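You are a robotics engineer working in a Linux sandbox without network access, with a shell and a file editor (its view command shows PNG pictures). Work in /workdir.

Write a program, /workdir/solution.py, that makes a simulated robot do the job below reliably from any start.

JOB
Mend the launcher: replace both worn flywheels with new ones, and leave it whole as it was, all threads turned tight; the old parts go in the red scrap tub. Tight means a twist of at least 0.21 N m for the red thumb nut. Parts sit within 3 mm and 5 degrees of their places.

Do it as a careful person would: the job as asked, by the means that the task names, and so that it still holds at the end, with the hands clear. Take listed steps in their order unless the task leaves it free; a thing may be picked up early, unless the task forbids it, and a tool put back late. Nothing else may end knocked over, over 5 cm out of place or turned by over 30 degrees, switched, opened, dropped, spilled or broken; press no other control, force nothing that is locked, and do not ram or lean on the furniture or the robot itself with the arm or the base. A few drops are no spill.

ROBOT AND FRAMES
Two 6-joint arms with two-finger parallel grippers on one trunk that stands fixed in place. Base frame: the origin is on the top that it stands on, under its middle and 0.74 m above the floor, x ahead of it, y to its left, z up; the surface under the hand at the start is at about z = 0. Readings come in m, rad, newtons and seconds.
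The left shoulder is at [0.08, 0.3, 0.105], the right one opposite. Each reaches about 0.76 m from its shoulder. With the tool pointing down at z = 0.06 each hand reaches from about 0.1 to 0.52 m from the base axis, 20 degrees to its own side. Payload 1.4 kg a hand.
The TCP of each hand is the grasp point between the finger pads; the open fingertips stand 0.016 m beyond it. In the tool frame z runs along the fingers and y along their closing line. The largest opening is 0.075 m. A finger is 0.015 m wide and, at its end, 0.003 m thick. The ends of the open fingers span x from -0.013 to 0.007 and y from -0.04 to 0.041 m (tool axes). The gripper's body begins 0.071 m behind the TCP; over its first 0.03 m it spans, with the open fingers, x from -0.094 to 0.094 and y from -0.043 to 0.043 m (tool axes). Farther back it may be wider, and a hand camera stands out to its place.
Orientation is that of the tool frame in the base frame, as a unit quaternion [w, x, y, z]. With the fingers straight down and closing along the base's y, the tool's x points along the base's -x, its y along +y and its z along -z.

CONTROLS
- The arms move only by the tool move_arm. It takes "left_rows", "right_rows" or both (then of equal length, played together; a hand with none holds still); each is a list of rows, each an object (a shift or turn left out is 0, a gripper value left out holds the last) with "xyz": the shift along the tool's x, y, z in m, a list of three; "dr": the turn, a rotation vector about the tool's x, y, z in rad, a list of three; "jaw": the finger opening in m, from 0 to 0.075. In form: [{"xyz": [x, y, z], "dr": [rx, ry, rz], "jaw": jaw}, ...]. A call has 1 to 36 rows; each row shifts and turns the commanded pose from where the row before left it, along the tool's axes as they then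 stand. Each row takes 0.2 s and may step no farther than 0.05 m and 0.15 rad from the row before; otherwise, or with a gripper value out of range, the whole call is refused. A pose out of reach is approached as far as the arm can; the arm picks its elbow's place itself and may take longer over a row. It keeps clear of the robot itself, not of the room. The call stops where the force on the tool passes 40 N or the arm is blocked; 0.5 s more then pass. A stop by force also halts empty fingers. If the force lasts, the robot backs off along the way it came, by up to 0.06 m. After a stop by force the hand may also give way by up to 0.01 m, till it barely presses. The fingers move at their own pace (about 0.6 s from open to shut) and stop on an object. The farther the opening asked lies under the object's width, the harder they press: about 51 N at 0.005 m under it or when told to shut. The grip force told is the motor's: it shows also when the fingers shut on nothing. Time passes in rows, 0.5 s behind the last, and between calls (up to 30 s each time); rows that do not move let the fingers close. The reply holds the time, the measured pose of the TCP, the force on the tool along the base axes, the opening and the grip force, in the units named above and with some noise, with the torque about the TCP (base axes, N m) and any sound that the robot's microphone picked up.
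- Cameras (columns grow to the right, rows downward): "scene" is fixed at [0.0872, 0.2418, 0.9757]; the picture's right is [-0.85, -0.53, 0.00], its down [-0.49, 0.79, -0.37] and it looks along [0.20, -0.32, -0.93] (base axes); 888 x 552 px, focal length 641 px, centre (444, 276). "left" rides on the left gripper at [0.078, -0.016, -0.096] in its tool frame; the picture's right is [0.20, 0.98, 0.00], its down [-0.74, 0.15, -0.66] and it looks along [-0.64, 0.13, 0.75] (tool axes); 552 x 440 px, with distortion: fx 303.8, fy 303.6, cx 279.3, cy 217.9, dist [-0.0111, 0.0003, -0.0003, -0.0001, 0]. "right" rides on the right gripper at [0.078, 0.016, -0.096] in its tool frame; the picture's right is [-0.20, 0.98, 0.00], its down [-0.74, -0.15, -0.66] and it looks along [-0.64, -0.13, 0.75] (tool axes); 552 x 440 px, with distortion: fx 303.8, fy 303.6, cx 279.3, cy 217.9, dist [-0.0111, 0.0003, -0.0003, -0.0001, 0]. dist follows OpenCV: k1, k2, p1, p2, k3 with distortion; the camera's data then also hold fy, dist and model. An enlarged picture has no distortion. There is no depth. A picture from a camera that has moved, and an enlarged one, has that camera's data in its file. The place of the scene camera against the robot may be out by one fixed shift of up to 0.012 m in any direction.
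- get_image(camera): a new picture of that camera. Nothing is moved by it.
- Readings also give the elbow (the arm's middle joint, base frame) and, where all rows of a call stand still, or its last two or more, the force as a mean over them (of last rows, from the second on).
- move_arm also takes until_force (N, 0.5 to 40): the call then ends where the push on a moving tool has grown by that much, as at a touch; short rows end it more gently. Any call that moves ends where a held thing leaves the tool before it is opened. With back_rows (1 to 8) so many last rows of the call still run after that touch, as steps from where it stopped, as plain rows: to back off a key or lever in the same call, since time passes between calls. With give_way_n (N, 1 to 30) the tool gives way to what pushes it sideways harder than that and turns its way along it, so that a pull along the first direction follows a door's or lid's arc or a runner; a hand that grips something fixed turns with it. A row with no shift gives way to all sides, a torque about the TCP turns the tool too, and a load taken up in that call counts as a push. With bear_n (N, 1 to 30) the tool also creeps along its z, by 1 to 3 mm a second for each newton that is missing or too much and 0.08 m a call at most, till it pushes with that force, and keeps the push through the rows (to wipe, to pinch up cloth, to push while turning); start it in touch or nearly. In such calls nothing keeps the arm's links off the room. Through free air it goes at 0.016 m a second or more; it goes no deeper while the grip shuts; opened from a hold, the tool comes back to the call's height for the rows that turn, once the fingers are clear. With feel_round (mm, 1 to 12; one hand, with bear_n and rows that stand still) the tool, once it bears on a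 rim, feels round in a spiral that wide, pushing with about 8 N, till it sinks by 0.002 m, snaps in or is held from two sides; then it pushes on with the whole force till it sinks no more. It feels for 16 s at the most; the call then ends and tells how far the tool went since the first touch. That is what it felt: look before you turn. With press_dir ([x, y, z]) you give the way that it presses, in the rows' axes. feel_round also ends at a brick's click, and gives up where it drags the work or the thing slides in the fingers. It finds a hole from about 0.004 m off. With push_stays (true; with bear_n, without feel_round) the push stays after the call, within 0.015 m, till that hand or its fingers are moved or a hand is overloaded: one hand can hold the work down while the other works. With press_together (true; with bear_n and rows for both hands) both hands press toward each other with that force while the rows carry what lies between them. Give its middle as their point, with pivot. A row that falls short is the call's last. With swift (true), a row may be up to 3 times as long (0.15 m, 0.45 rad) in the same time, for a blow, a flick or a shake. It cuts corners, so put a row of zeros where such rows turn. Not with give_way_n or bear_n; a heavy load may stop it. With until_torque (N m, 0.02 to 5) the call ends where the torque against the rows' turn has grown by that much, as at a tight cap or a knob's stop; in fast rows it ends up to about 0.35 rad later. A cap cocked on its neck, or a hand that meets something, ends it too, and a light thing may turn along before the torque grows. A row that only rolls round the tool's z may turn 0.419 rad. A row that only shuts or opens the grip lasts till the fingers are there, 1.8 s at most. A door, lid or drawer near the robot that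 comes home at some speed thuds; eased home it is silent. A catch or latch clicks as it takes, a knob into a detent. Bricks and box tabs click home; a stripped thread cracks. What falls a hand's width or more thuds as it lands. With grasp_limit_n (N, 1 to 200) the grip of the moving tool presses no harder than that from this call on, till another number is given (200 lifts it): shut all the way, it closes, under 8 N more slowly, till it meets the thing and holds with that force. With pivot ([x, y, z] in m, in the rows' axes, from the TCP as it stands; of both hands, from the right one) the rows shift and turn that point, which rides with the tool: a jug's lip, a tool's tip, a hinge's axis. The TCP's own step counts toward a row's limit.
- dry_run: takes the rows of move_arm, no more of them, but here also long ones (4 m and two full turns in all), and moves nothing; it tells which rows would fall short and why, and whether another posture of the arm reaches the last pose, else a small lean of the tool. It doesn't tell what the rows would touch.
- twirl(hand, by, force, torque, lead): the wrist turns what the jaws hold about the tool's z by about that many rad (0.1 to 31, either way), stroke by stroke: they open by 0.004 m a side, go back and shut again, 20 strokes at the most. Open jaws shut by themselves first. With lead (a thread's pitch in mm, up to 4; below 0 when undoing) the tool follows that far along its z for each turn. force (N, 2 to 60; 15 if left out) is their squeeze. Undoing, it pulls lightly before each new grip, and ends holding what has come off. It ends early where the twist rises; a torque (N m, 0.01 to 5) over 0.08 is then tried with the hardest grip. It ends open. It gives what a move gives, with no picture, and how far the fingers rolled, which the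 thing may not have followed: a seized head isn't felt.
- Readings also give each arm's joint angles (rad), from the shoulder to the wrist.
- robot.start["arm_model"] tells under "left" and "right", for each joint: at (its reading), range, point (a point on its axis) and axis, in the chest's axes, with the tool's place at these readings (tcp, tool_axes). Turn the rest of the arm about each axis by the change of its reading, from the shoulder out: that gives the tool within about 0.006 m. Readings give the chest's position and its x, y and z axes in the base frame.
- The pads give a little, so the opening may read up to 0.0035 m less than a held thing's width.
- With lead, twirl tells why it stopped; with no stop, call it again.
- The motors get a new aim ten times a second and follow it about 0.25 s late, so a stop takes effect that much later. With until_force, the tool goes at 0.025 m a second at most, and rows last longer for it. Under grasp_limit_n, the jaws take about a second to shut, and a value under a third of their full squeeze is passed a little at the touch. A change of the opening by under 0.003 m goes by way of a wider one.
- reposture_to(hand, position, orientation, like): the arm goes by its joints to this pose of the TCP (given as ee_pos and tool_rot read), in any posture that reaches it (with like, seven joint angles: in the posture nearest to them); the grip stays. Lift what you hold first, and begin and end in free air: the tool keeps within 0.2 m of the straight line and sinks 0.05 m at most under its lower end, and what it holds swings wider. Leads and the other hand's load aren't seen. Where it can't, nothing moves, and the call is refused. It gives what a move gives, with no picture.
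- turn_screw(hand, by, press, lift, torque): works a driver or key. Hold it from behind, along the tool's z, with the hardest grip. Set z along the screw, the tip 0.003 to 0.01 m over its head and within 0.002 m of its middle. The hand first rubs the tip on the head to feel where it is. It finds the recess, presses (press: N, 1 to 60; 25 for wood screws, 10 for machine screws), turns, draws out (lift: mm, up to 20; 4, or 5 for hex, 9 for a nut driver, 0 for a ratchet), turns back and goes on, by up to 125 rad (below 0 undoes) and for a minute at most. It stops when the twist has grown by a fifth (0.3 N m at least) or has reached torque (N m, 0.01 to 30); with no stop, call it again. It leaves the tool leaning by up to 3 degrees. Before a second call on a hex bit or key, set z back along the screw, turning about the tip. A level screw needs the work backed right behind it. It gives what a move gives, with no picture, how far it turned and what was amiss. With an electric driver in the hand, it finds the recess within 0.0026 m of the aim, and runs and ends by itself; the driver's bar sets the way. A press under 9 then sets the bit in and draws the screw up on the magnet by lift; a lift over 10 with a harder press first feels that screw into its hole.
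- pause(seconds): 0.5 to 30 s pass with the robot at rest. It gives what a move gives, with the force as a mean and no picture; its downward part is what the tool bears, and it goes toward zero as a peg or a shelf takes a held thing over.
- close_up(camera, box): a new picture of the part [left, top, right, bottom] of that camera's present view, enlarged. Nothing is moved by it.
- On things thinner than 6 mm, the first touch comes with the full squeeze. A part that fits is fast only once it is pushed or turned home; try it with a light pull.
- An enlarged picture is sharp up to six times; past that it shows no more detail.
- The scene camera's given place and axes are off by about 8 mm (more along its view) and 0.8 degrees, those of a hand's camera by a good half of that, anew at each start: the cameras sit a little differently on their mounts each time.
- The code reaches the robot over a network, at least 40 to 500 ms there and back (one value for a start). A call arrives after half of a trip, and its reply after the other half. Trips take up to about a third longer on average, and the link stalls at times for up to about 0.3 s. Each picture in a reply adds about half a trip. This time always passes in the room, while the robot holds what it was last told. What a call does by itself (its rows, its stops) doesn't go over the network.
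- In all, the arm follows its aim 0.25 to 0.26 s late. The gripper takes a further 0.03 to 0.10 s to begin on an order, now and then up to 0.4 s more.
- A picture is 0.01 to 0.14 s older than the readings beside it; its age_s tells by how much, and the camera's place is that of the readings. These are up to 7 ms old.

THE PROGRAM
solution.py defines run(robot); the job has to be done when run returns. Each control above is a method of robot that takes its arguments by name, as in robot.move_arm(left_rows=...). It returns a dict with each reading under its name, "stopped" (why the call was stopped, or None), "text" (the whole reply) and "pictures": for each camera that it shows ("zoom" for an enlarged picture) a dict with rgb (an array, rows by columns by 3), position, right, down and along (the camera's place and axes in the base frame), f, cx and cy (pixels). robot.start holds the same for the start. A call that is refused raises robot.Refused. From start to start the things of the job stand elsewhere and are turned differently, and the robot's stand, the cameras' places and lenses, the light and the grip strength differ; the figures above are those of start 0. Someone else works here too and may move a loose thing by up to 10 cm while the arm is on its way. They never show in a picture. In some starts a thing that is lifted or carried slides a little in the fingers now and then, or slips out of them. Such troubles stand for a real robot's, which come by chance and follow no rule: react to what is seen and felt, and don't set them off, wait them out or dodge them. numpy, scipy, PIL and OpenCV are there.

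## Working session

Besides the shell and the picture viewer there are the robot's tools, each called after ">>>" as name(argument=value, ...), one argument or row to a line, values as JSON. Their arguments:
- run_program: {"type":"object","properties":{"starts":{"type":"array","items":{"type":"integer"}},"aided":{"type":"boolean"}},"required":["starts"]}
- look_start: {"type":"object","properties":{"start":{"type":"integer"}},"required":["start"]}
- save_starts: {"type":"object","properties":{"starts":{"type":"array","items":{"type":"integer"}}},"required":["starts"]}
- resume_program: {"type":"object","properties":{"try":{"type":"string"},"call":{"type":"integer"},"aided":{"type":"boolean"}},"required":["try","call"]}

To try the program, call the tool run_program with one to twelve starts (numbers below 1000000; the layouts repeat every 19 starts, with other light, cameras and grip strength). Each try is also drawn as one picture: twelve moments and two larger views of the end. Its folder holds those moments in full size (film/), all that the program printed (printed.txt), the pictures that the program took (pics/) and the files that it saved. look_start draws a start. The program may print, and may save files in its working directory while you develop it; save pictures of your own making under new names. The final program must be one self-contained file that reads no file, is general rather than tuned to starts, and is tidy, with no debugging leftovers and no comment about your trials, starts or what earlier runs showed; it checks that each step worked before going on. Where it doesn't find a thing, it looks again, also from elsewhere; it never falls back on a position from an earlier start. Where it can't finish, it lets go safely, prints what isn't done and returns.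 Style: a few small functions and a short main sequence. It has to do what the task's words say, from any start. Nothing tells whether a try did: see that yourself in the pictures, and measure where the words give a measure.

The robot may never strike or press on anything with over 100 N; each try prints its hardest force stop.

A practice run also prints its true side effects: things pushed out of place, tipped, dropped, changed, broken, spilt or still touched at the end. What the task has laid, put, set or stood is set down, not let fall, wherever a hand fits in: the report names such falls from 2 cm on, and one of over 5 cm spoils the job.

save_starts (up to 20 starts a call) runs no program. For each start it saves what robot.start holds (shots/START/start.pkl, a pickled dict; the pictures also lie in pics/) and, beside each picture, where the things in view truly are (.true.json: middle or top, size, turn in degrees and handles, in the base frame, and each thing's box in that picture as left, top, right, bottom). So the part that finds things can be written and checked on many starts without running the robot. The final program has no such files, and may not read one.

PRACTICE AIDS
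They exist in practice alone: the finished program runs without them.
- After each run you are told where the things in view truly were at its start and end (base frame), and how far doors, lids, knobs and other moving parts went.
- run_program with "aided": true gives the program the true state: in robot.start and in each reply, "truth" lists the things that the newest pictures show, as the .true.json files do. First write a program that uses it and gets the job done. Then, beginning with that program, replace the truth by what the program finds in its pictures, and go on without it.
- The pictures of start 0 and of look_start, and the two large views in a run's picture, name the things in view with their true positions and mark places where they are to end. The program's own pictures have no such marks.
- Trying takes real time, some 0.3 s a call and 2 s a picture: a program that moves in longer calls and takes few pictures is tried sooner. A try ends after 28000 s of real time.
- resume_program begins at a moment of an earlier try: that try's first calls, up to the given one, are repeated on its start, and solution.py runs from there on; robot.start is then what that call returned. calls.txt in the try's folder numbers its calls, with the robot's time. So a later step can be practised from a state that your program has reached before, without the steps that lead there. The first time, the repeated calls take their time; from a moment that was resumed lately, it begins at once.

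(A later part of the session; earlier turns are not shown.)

View /tmp/m0.png

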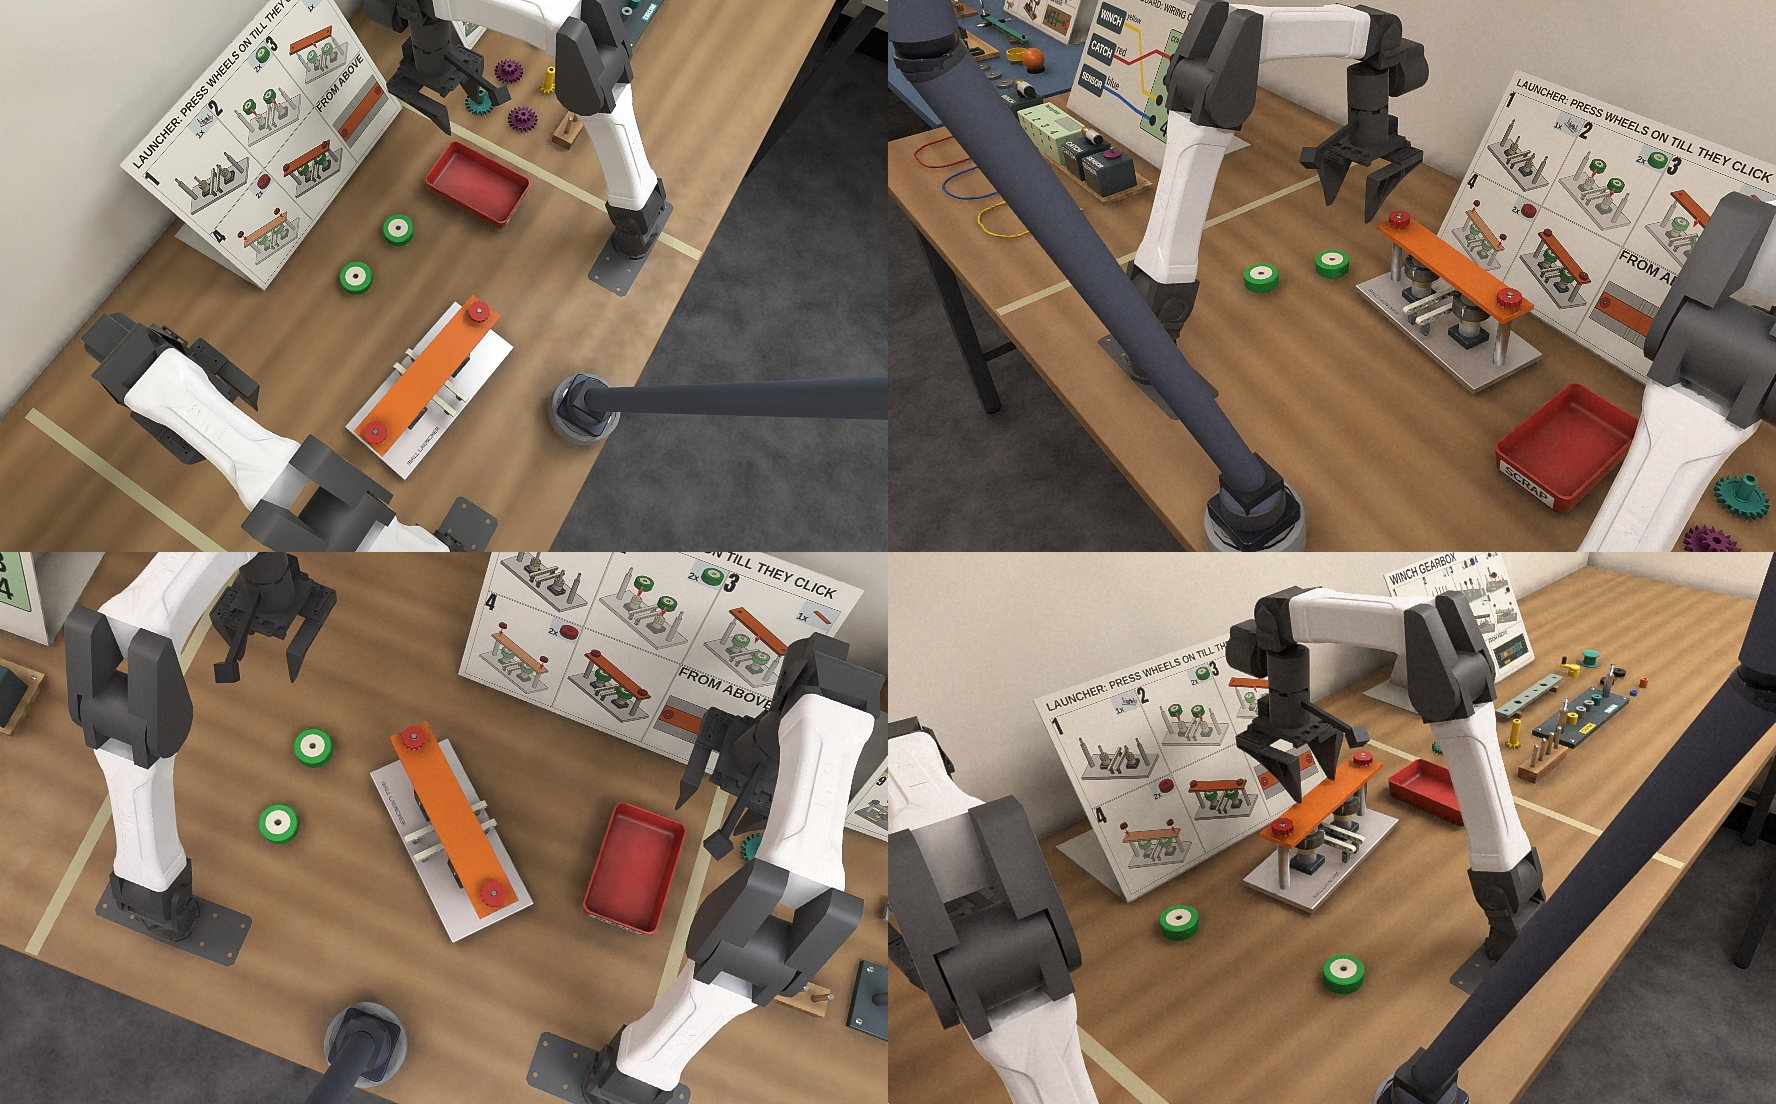

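View /tmp/m1.png

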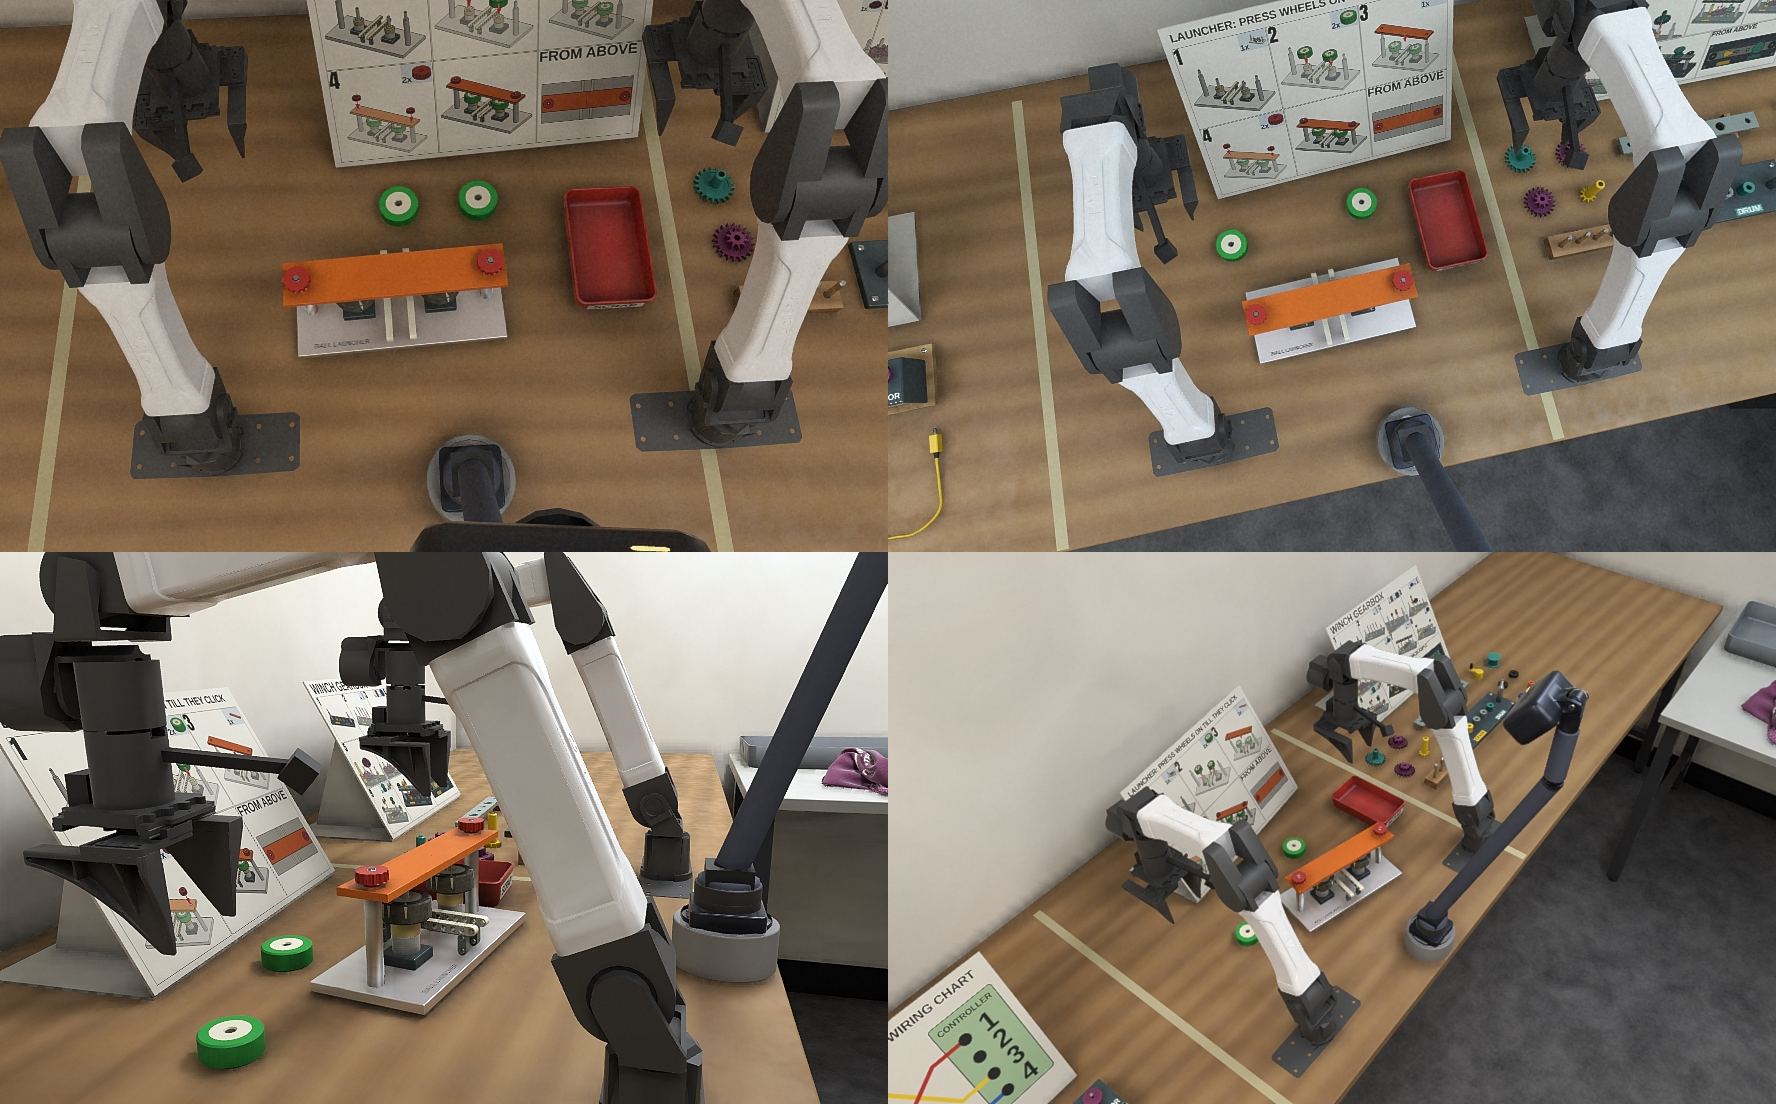

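View /tmp/m2.png

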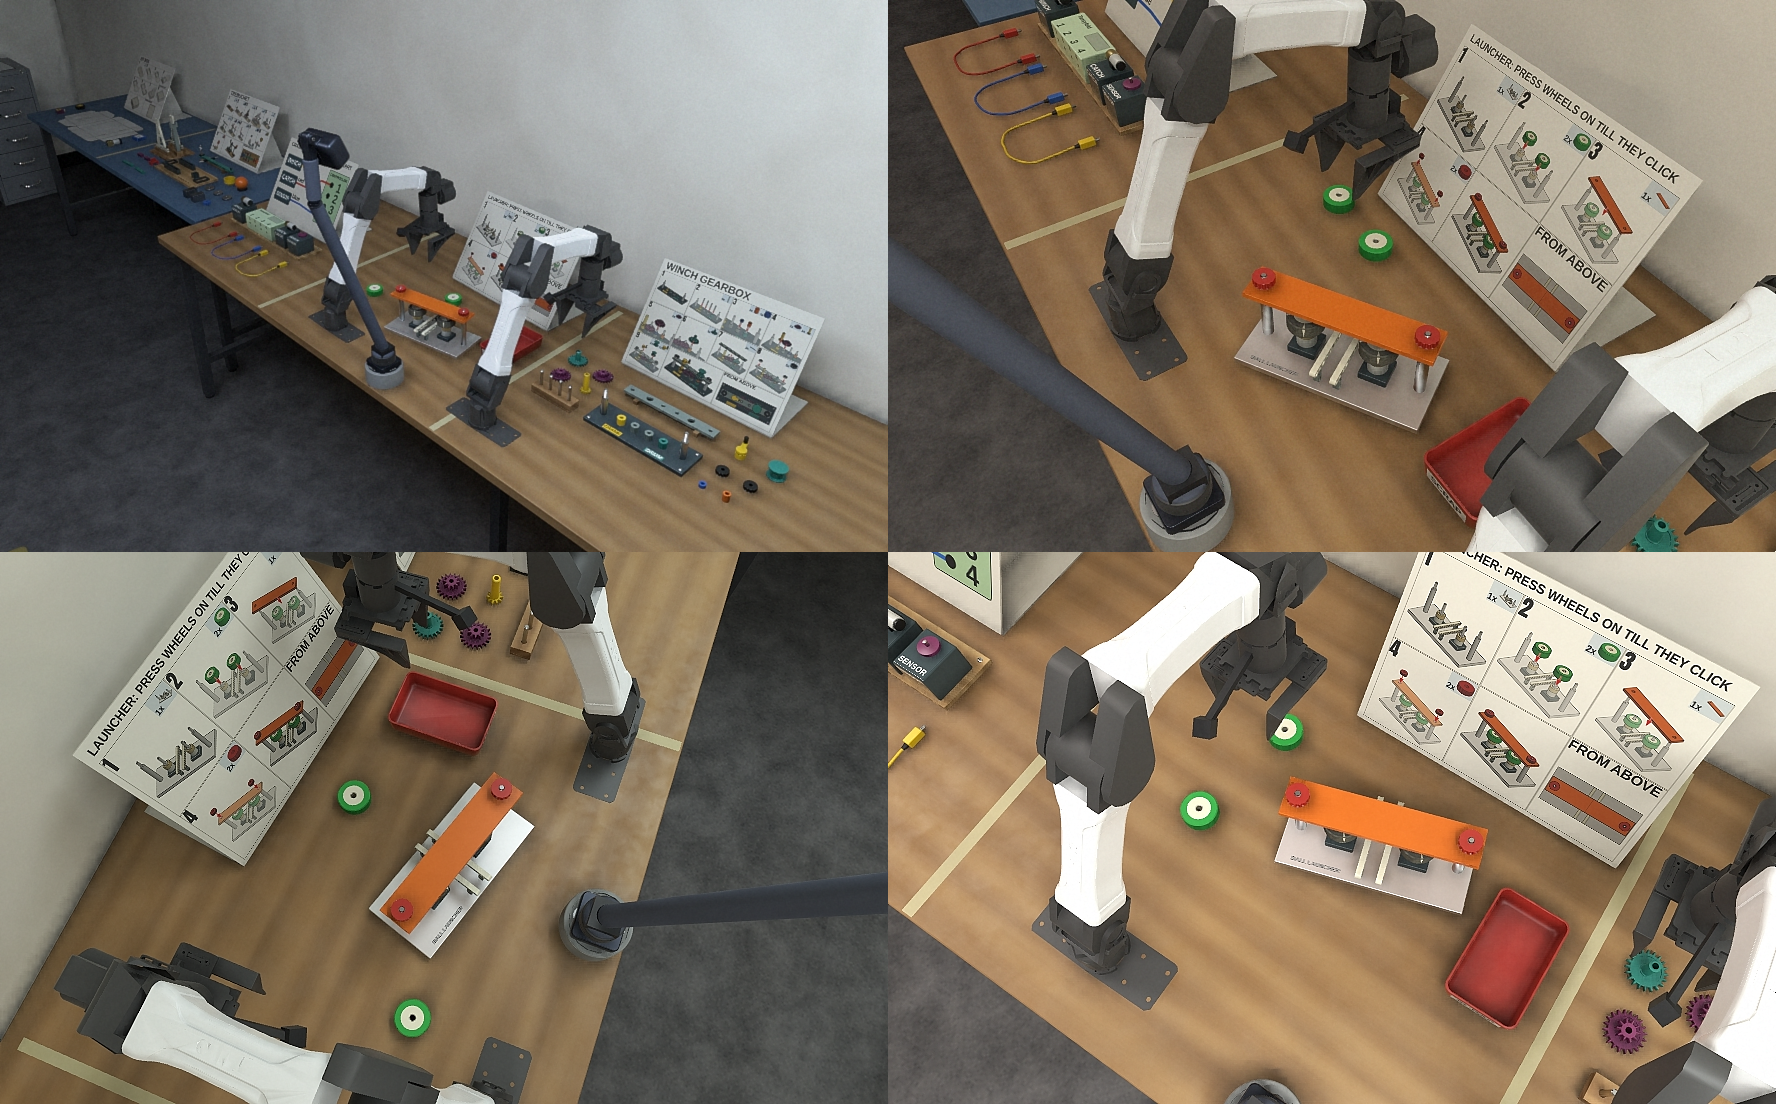

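View /tmp/m3.png

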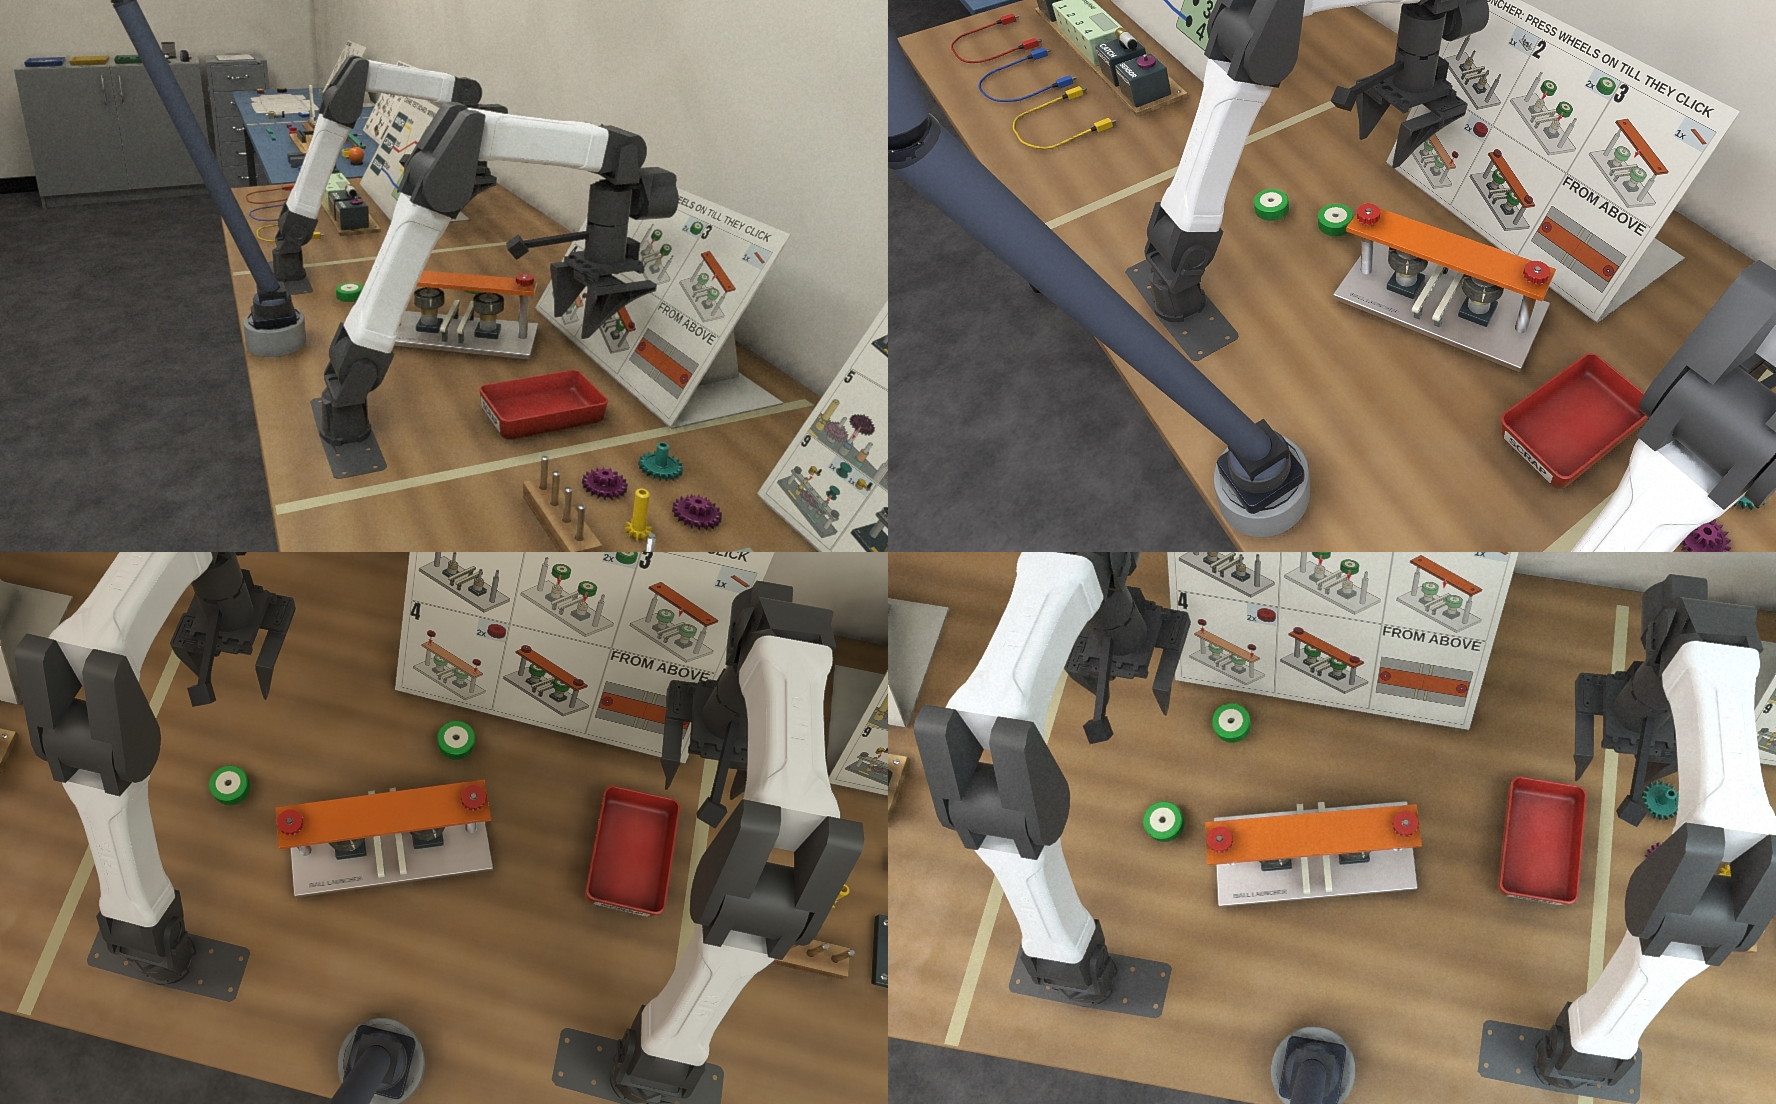

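View /tmp/m4.png

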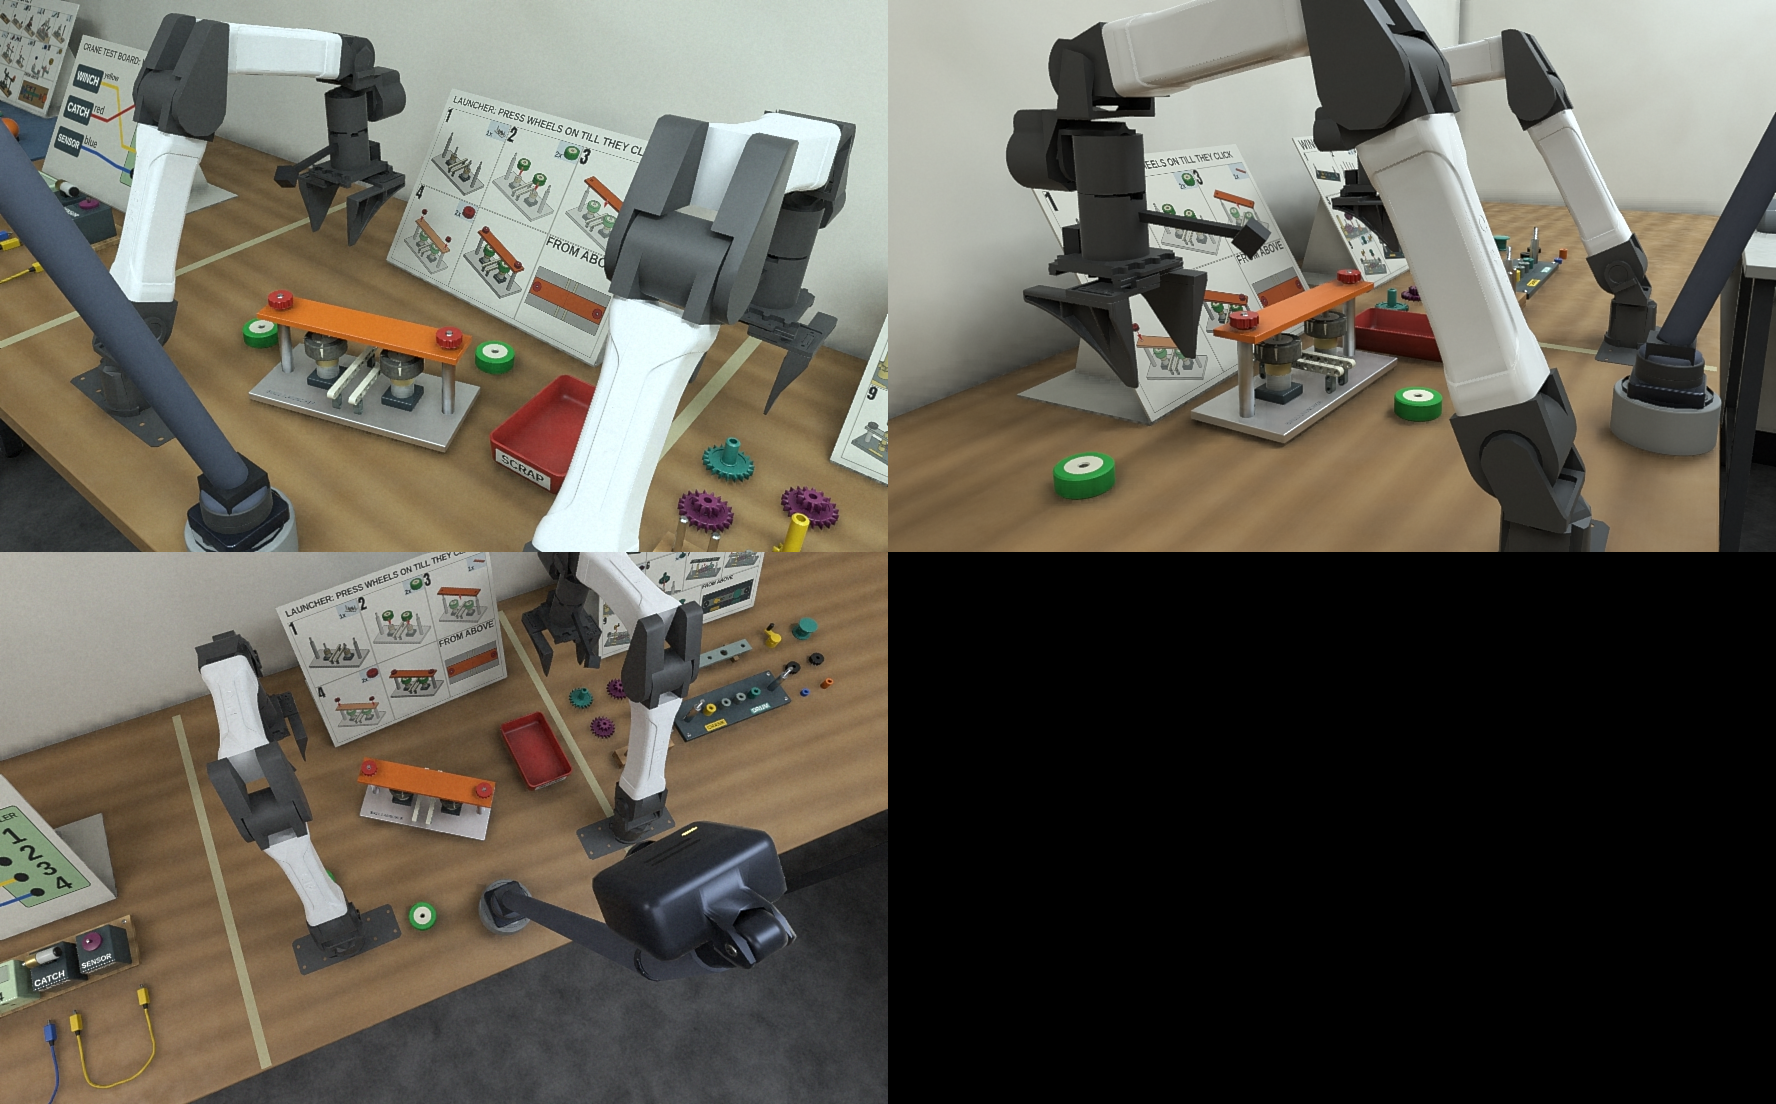

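```bash
mkdir -p /workdir/dev; cd /workdir/dev; cat > kin.py <<'EOF'
import numpy as np, pickle
from scipy.spatial.transform import Rotation as Rot
class Arm:
    def __init__(s, start, side):
        m=start['arm_model'][side]
        s.idx=[0,1,3,4,5,6]
        s.at=np.array(m['at'])[s.idx]; s.rng=np.array(m['range'])[s.idx]
        s.pt=np.array(m['point'])[s.idx]+np.array(start['chest position'])
        s.ax=np.array(m['axis'])[s.idx]; s.ax/=np.linalg.norm(s.ax,axis=1)[:,None]
        s.tcp=np.array(m['tcp'])+np.array(start['chest position'])
        s.R0=Rot.from_matrix(np.array(m['tool_axes']).T).as_matrix()
    def fk(s,q,jac=False):
        R=np.eye(3);t=np.zeros(3);A=[];P=[]
        for i in range(6):
            A.append(R@s.ax[i]);P.append(R@s.pt[i]+t)
            Ri=Rot.from_rotvec(s.ax[i]*(q[i]-s.at[i])).as_matrix()
            t=t+R@(s.pt[i]-Ri@s.pt[i]);R=R@Ri
        p=R@s.tcp+t;Rt=R@s.R0
        if jac:
            A=np.array(A);P=np.array(P)
            return p,Rt,np.vstack([np.cross(A,p-P).T,A.T]),P,A
        return p,Rt
    def ik(s,p,R,q=None):
        q=s.at.copy() if q is None else q.copy()
        for _ in range(60):
            pp,RR,J,_,_=s.fk(q,True)
            e=np.r_[p-pp,Rot.from_matrix(R@RR.T).as_rotvec()]
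            if np.abs(e).max()<1e-5:break
            d=np.linalg.solve(J.T@J+1e-5*np.eye(6),J.T@e)
            q+=d*min(1,0.4/np.abs(d).max())
        return q,np.abs(e).max()
def down(yaw):
    return Rot.from_euler('z',yaw).as_matrix()@np.diag([-1.,1,-1])
if __name__=='__main__':
    st=pickle.load(open('/workdir/shots/0/start.pkl','rb'))
    a=Arm(st,'left')
    np.set_printoptions(precision=2,suppress=True,linewidth=160)
    for z in (0.01,0.07,0.115,0.15,0.18,0.21,0.25):
        print('z',z)
        for r in (0.08,0.1,0.13,0.16,0.2,0.25,0.3,0.35,0.4,0.45,0.48,0.5,0.52):
            q,e=a.ik(np.array([0.06+r,0.3,z]),down(0))
            ok=(e<1e-3) and (q>a.rng[:,0]).all() and (q<a.rng[:,1]).all()
            print('  r',r,q[1:4],ok)
EOF
python3 kin.py
```

```text
z 0.01
  r 0.08 [-0.53  2.68  1.  ] True
  r 0.1 [-0.43  2.62  0.94] True
  r 0.13 [-0.28  2.54  0.89] True
  r 0.16 [-0.15  2.44  0.85] True
  r 0.2 [0.01 2.3  0.84] True
  r 0.25 [0.19 2.09 0.86] True
  r 0.3 [0.36 1.87 0.92] True
  r 0.35 [0.54 1.6  1.  ] True
  r 0.4 [0.73 1.28 1.13] True
  r 0.45 [1.   0.81 1.34] True
  r 0.48 [1.19 0.44 1.51] False
  r 0.5 [1.12 0.6  1.42] False
  r 0.52 [1.15 0.57 1.42] False
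z 0.07
  r 0.08 [-0.59  2.46  1.28] True
  r 0.1 [-0.5   2.42  1.23] True
  r 0.13 [-0.37  2.34  1.17] True
  r 0.16 [-0.24  2.26  1.13] True
  r 0.2 [-0.08  2.12  1.1 ] True
  r 0.25 [0.11 1.93 1.1 ] True
  r 0.3 [0.29 1.71 1.14] True
  r 0.35 [0.49 1.44 1.22] True
  r 0.4 [0.71 1.08 1.35] True
  r 0.45 [1.16 0.24 1.74] False
  r 0.48 [1.04 0.53 1.57] False
  r 0.5 [1.06 0.53 1.56] False
  r 0.52 [1.07 0.53 1.54] False
z 0.115
  r 0.08 [-0.59  2.28  1.45] True
  r 0.1 [-0.5   2.24  1.41] True
  r 0.13 [-0.38  2.17  1.35] True
  r 0.16 [-0.26  2.09  1.31] True
  r 0.2 [-0.11  1.97  1.28] True
  r 0.25 [0.08 1.78 1.28] True
  r 0.3 [0.28 1.55 1.32] True
  r 0.35 [0.48 1.26 1.4 ] True
  r 0.4 [0.74 0.85 1.55] False
  r 0.45 [0.94 0.53 1.67] False
  r 0.48 [0.97 0.53 1.64] False
  r 0.5 [0.98 0.53 1.63] False
  r 0.52 [1.   0.53 1.61] False
z 0.15
  r 0.08 [-0.56  2.12  1.58] False
  r 0.1 [-0.48  2.09  1.54] False
  r 0.13 [-0.37  2.02  1.49] True
  r 0.16 [-0.25  1.95  1.45] True
  r 0.2 [-0.1   1.82  1.42] True
  r 0.25 [0.09 1.64 1.42] True
  r 0.3 [0.28 1.4  1.46] True
  r 0.35 [0.5  1.09 1.55] False
  r 0.4 [0.84 0.53 1.78] False
  r 0.45 [0.89 0.53 1.73] False
  r 0.48 [0.91 0.53 1.7 ] False
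  r 0.5 [0.93 0.53 1.68] False
  r 0.52 [0.95 0.53 1.67] False
z 0.18
  r 0.08 [-0.53  1.99  1.68] False
  r 0.1 [-0.45  1.95  1.65] False
  r 0.13 [-0.34  1.89  1.6 ] False
  r 0.16 [-0.23  1.81  1.56] False
  r 0.2 [-0.09  1.69  1.54] False
  r 0.25 [0.1  1.5  1.54] False
  r 0.3 [0.31 1.25 1.59] False
  r 0.35 [0.55 0.89 1.7 ] False
  r 0.4 [0.79 0.53 1.82] False
  r 0.45 [0.84 0.53 1.77] False
  r 0.48 [0.87 0.53 1.74] False
  r 0.5 [0.89 0.53 1.73] False
  r 0.52 [0.9  0.53 1.71] False
z 0.21
  r 0.08 [-0.48  1.84  1.79] False
  r 0.1 [-0.41  1.8   1.75] False
  r 0.13 [-0.31  1.74  1.71] False
  r 0.16 [-0.2   1.66  1.68] False
  r 0.2 [-0.06  1.54  1.66] False
  r 0.25 [0.14 1.34 1.67] False
  r 0.3 [0.35 1.06 1.73] False
  r 0.35 [0.66 0.58 1.9 ] False
  r 0.4 [0.75 0.53 1.87] False
  r 0.45 [0.8  0.53 1.81] False
  r 0.48 [0.83 0.53 1.78] False
  r 0.5 [0.85 0.53 1.77] False
  r 0.52 [0.86 0.53 1.75] False
z 0.25
  r 0.08 [-0.41  1.62  1.93] False
  r 0.1 [-0.34  1.58  1.9 ] False
  r 0.13 [-0.24  1.52  1.87] False
  r 0.16 [-0.14  1.43  1.84] False
  r 0.2 [0.01 1.3  1.83] False
  r 0.25 [0.21 1.07 1.86] False
  r 0.3 [0.48 0.69 1.97] False
  r 0.35 [0.63 0.53 1.98] False
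  r 0.4 [0.69 0.53 1.92] False
  r 0.45 [0.75 0.53 1.87] False
  r 0.48 [0.78 0.53 1.84] False
  r 0.5 [0.8  0.53 1.82] False
  r 0.52 [0.81 0.53 1.8 ] False
```

```bash
cd /workdir; cat > solution.py <<'EOF'
import numpy as np, os, time, pickle
from scipy.spatial.transform import Rotation as Rot
np.set_printoptions(precision=4,suppress=True,linewidth=170)
def rot(r,s):
    q=r[s+'_tool_rot']; return Rot.from_quat([q[1],q[2],q[3],q[0]]).as_matrix()
def proj(p,X):
    d=np.array(X)-p['position']; z=d@p['along']
    return np.array([p['cx']+p['f']*(d@p['right'])/z,p['cy']+p['f']*(d@p['down'])/z])
def run(robot):
    print(os.getcwd(), os.listdir('.'), [m for m in dir(robot) if not m.startswith('_')])
    print(robot.start.keys())
    t=time.time()
    r=robot.move_arm(left_rows=[{}]*2); print(r['text'],list(r.keys()),list(r['pictures'].keys()),time.time()-t)
    print(r.get('truth'))
    for i in range(3):
        t=time.time()
        r=robot.move_arm(left_rows=[{}]*2); print(r['t'],r['left_ee_pos'],r['left_tool_rot'],time.time()-t)
    for d in ([0,0,-0.01],[0,0,0.01],[0,0,0.01],[0,0,-0.01],[0.01,0,0],[-0.01,0,0],[0,0.01,0],[0,-0.01,0],[0,0.001,0],[0,0.001,0],[0,0.001,0],[0,0.001,0],[0,0.001,0],[0,0.001,0]):
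        t=time.time()
        r=robot.move_arm(left_rows=[{'xyz':d}]); print(d,r['t'],r['left_ee_pos'],r['left_tool_rot'],r['left_contact_force'],time.time()-t)
    r=robot.dry_run(left_rows=[{'xyz':[0,0,-0.1]}]); print(r['text'])
    p=robot.start['pictures']['scene']
    for X,h in (([0.213,0.09,0.08],110),([0.57,0.0,0.13],150),([0.403,-0.105,0.01],30),([0.228,0.199,0.115],25)):
        u=proj(p,X); t=time.time()
        r=robot.close_up(camera='scene',box=[int(u[0]-h),int(max(0,u[1]-h)),int(u[0]+h),int(u[1]+h)])
        z=r['pictures']['zoom']; print(r['text'],{k:(v if k!='rgb' else v.shape) for k,v in z.items()},time.time()-t)
    t=time.time()
    r=robot.get_image(camera='left'); print(r['text'],list(r.keys()),time.time()-t)
    r=robot.close_up(camera='left',box=[150,130,400,250]); z=r['pictures']['zoom']; print(r['text'],{k:(v if k!='rgb' else v.shape) for k,v in z.items()})
    r=robot.move_arm(left_rows=[{'jaw':0.0}]);print(r['text'])
    r=robot.get_image(camera='left')
    r=robot.close_up(camera='left',box=[220,130,320,230]); z=r['pictures']['zoom']; print(r['text'],{k:(v if k!='rgb' else v.shape) for k,v in z.items()})
EOF
```

```text
(no output)
```

>>> run_program(
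  starts=[0],
  aided=true,
)

```text
start 0: the program ran to its end; ended at 19 s after 28 calls; force stops 0; side effects: none; picture: runs/002_start0/film.png
truly, at the start (base frame, m): launcher base middle [0.213, 0.09, 0.062], turned -98.0 degrees; wheel guard middle [0.213, 0.09, 0.104], turned -98.0 degrees; new flywheel middle [0.403, -0.105, 0.01], turned -115.0 degrees; new flywheel middle [0.414, 0.004, 0.01], turned -38.0 degrees; red thumb nut middle [0.228, 0.199, 0.115], turned -98.0 degrees; red thumb nut middle [0.198, -0.019, 0.115], turned -98.0 degrees; worn flywheel middle [0.22, 0.14, 0.069], turned -98.0 degrees; worn flywheel middle [0.206, 0.039, 0.069], turned -98.0 degrees; red scrap tub top [0.332, -0.245, 0.004], turned -90.0 degrees; scrap tub middle [0.332, -0.245, 0.018], turned -90.0 degrees; drum gear middle [0.422, -0.405, 0.018], turned -79.0 degrees; double gear middle [0.337, -0.415, 0.01], turned -73.0 degrees; steel axle middle [0.252, -0.42, 0.035], turned -90.0 degrees; double gear middle [0.412, -0.495, 0.01], turned -56.0 degrees; crank pinion middle [0.332, -0.5, 0.028], turned -90.0 degrees; axle block middle [0.252, -0.465, 0.011], turned -90.0 degrees
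truly, at the end (base frame, m): launcher base middle [0.213, 0.09, 0.062], turned -98.0 degrees; wheel guard middle [0.213, 0.09, 0.104], turned -98.0 degrees; new flywheel middle [0.403, -0.105, 0.01], turned -115.0 degrees; new flywheel middle [0.414, 0.004, 0.01], turned -38.0 degrees; red thumb nut middle [0.228, 0.199, 0.115], turned -98.0 degrees; red thumb nut middle [0.198, -0.019, 0.115], turned -98.0 degrees; worn flywheel middle [0.22, 0.14, 0.069], turned -98.0 degrees; worn flywheel middle [0.206, 0.039, 0.069], turned -98.0 degrees; red scrap tub top [0.332, -0.245, 0.004], turned -90.0 degrees; scrap tub middle [0.332, -0.245, 0.018], turned -90.0 degrees; drum gear middle [0.422, -0.405, 0.018], turned -79.0 degrees; double gear middle [0.337, -0.415, 0.01], turned -73.0 degrees; steel axle middle [0.252, -0.42, 0.035], turned -90.0 degrees; double gear middle [0.412, -0.495, 0.01], turned -56.0 degrees; crank pinion middle [0.332, -0.5, 0.028], turned -90.0 degrees; axle block middle [0.252, -0.465, 0.011], turned -90.0 degrees
39290618896
1.84 times; it has an f, cx and cy of its own {'position': array([0.0872, 0.2418, 0.9757]), 'right': array([-0.8495, -0.5275,  0.    ]), 'down': array([-0.4897,  0.7886, -0.372 ]), 'along': array([ 0.1962, -0.316 , -0.9282]), 'f': 1179.3, 'cx': 793.6, 'cy': 415.8, 'age_s': 0.089, 'rgb': (552, 888, 3)} 1.7917413711547852
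9.20 times; it has an f, cx and cy of its own {'position': array([0.0872, 0.2418, 0.9757]), 'right': array([-0.8495, -0.5275,  0.    ]), 'down': array([-0.4897,  0.7886, -0.372 ]), 'along': array([ 0.1962, -0.316 , -0.9282]), 'f': 5896.6, 'cx': 922.4, 'cy': 662.4, 'age_s': 0.099, 'rgb': (552, 888, 3)} 1.537564754486084
11.04 times; it has an f, cx and cy of its own {'position': array([0.0872, 0.2418, 0.9757]), 'right': array([-0.8495, -0.5275,  0.    ]), 'down': array([-0.4897,  0.7886, -0.372 ]), 'along': array([ 0.1962, -0.316 , -0.9282]), 'f': 7075.9, 'cx': 1272.0, 'cy': -1545.6, 'age_s': 0.042, 'rgb': (552, 888, 3)} 1.669203519821167
taken ['stopped', 'text', 'taken', 'truth', 'pictures'] 1.5000314712524414
2.20 times; it has an f, cx and cy of its own {'position': array([0.3176, 0.2856, 0.2143]), 'right': array([-0.2051,  0.9787,  0.0021]), 'down': array([0.7509, 0.1559, 0.6417]), 'along': array([ 0.6277,  0.1331, -0.767 ]), 'f': 669.0, 'cx': 285.4, 'cy': 283.0, 'age_s': 0.025, 'rgb': (443, 552, 3)}
t: 18.7
left_ee_pos: [0.3939, 0.3019, 0.1166]
left_tool_rot: [-0.01, -0.002, 1.0, -0.001]
left_contact_force: [1.0, -0.9, 1.9]
left_mean force: [2.06, -0.34, 1.12]
left_moment: [0.0, 0.03, 0.0]
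left_width: 0.0
left_grip_force: 39.7
left_joint angles: [-0.007, 0.431, 0.0, 1.335, 1.395, 1.569, -0.003]
left_elbow: [0.1902, 0.3011, 0.345]
right_ee_pos: [0.3983, -0.2966, 0.1212]
right_tool_rot: [-0.01, -0.002, 1.0, 0.003]
right_contact_force: [-0.7, -0.3, 0.2]
right_mean force: [-0.05, -0.07, 0.19]
right_moment: [-0.01, 0.04, 0.0]
right_width: 0.075
right_grip_force: 0.1
right_joint angles: [0.007, 0.452, 0.0, 1.286, 1.422, 1.566, 0.003]
right_elbow: [0.195, -0.2989, 0.342]
left joints allow a turn about the tool's z of: [2.094, -2.094]
chest position: [-0.0, -0.0001, 0.1051]
chest axes: [[1.0, 0.0, 0.0], [0.0, 1.0, 0.0], [0.0, 0.0, 1.0]]
4.42 times; it has an f, cx and cy of its own {'position': array([0.3176, 0.2859, 0.2139]), 'right': array([-0.2059,  0.9786,  0.0023]), 'down': array([0.7508, 0.1565, 0.6418]), 'along': array([ 0.6276,  0.1339, -0.7669]), 'f': 1343.3, 'cx': 317.1, 'cy': 389.3, 'age_s': 0.035, 'rgb': (443, 552, 3)}
```

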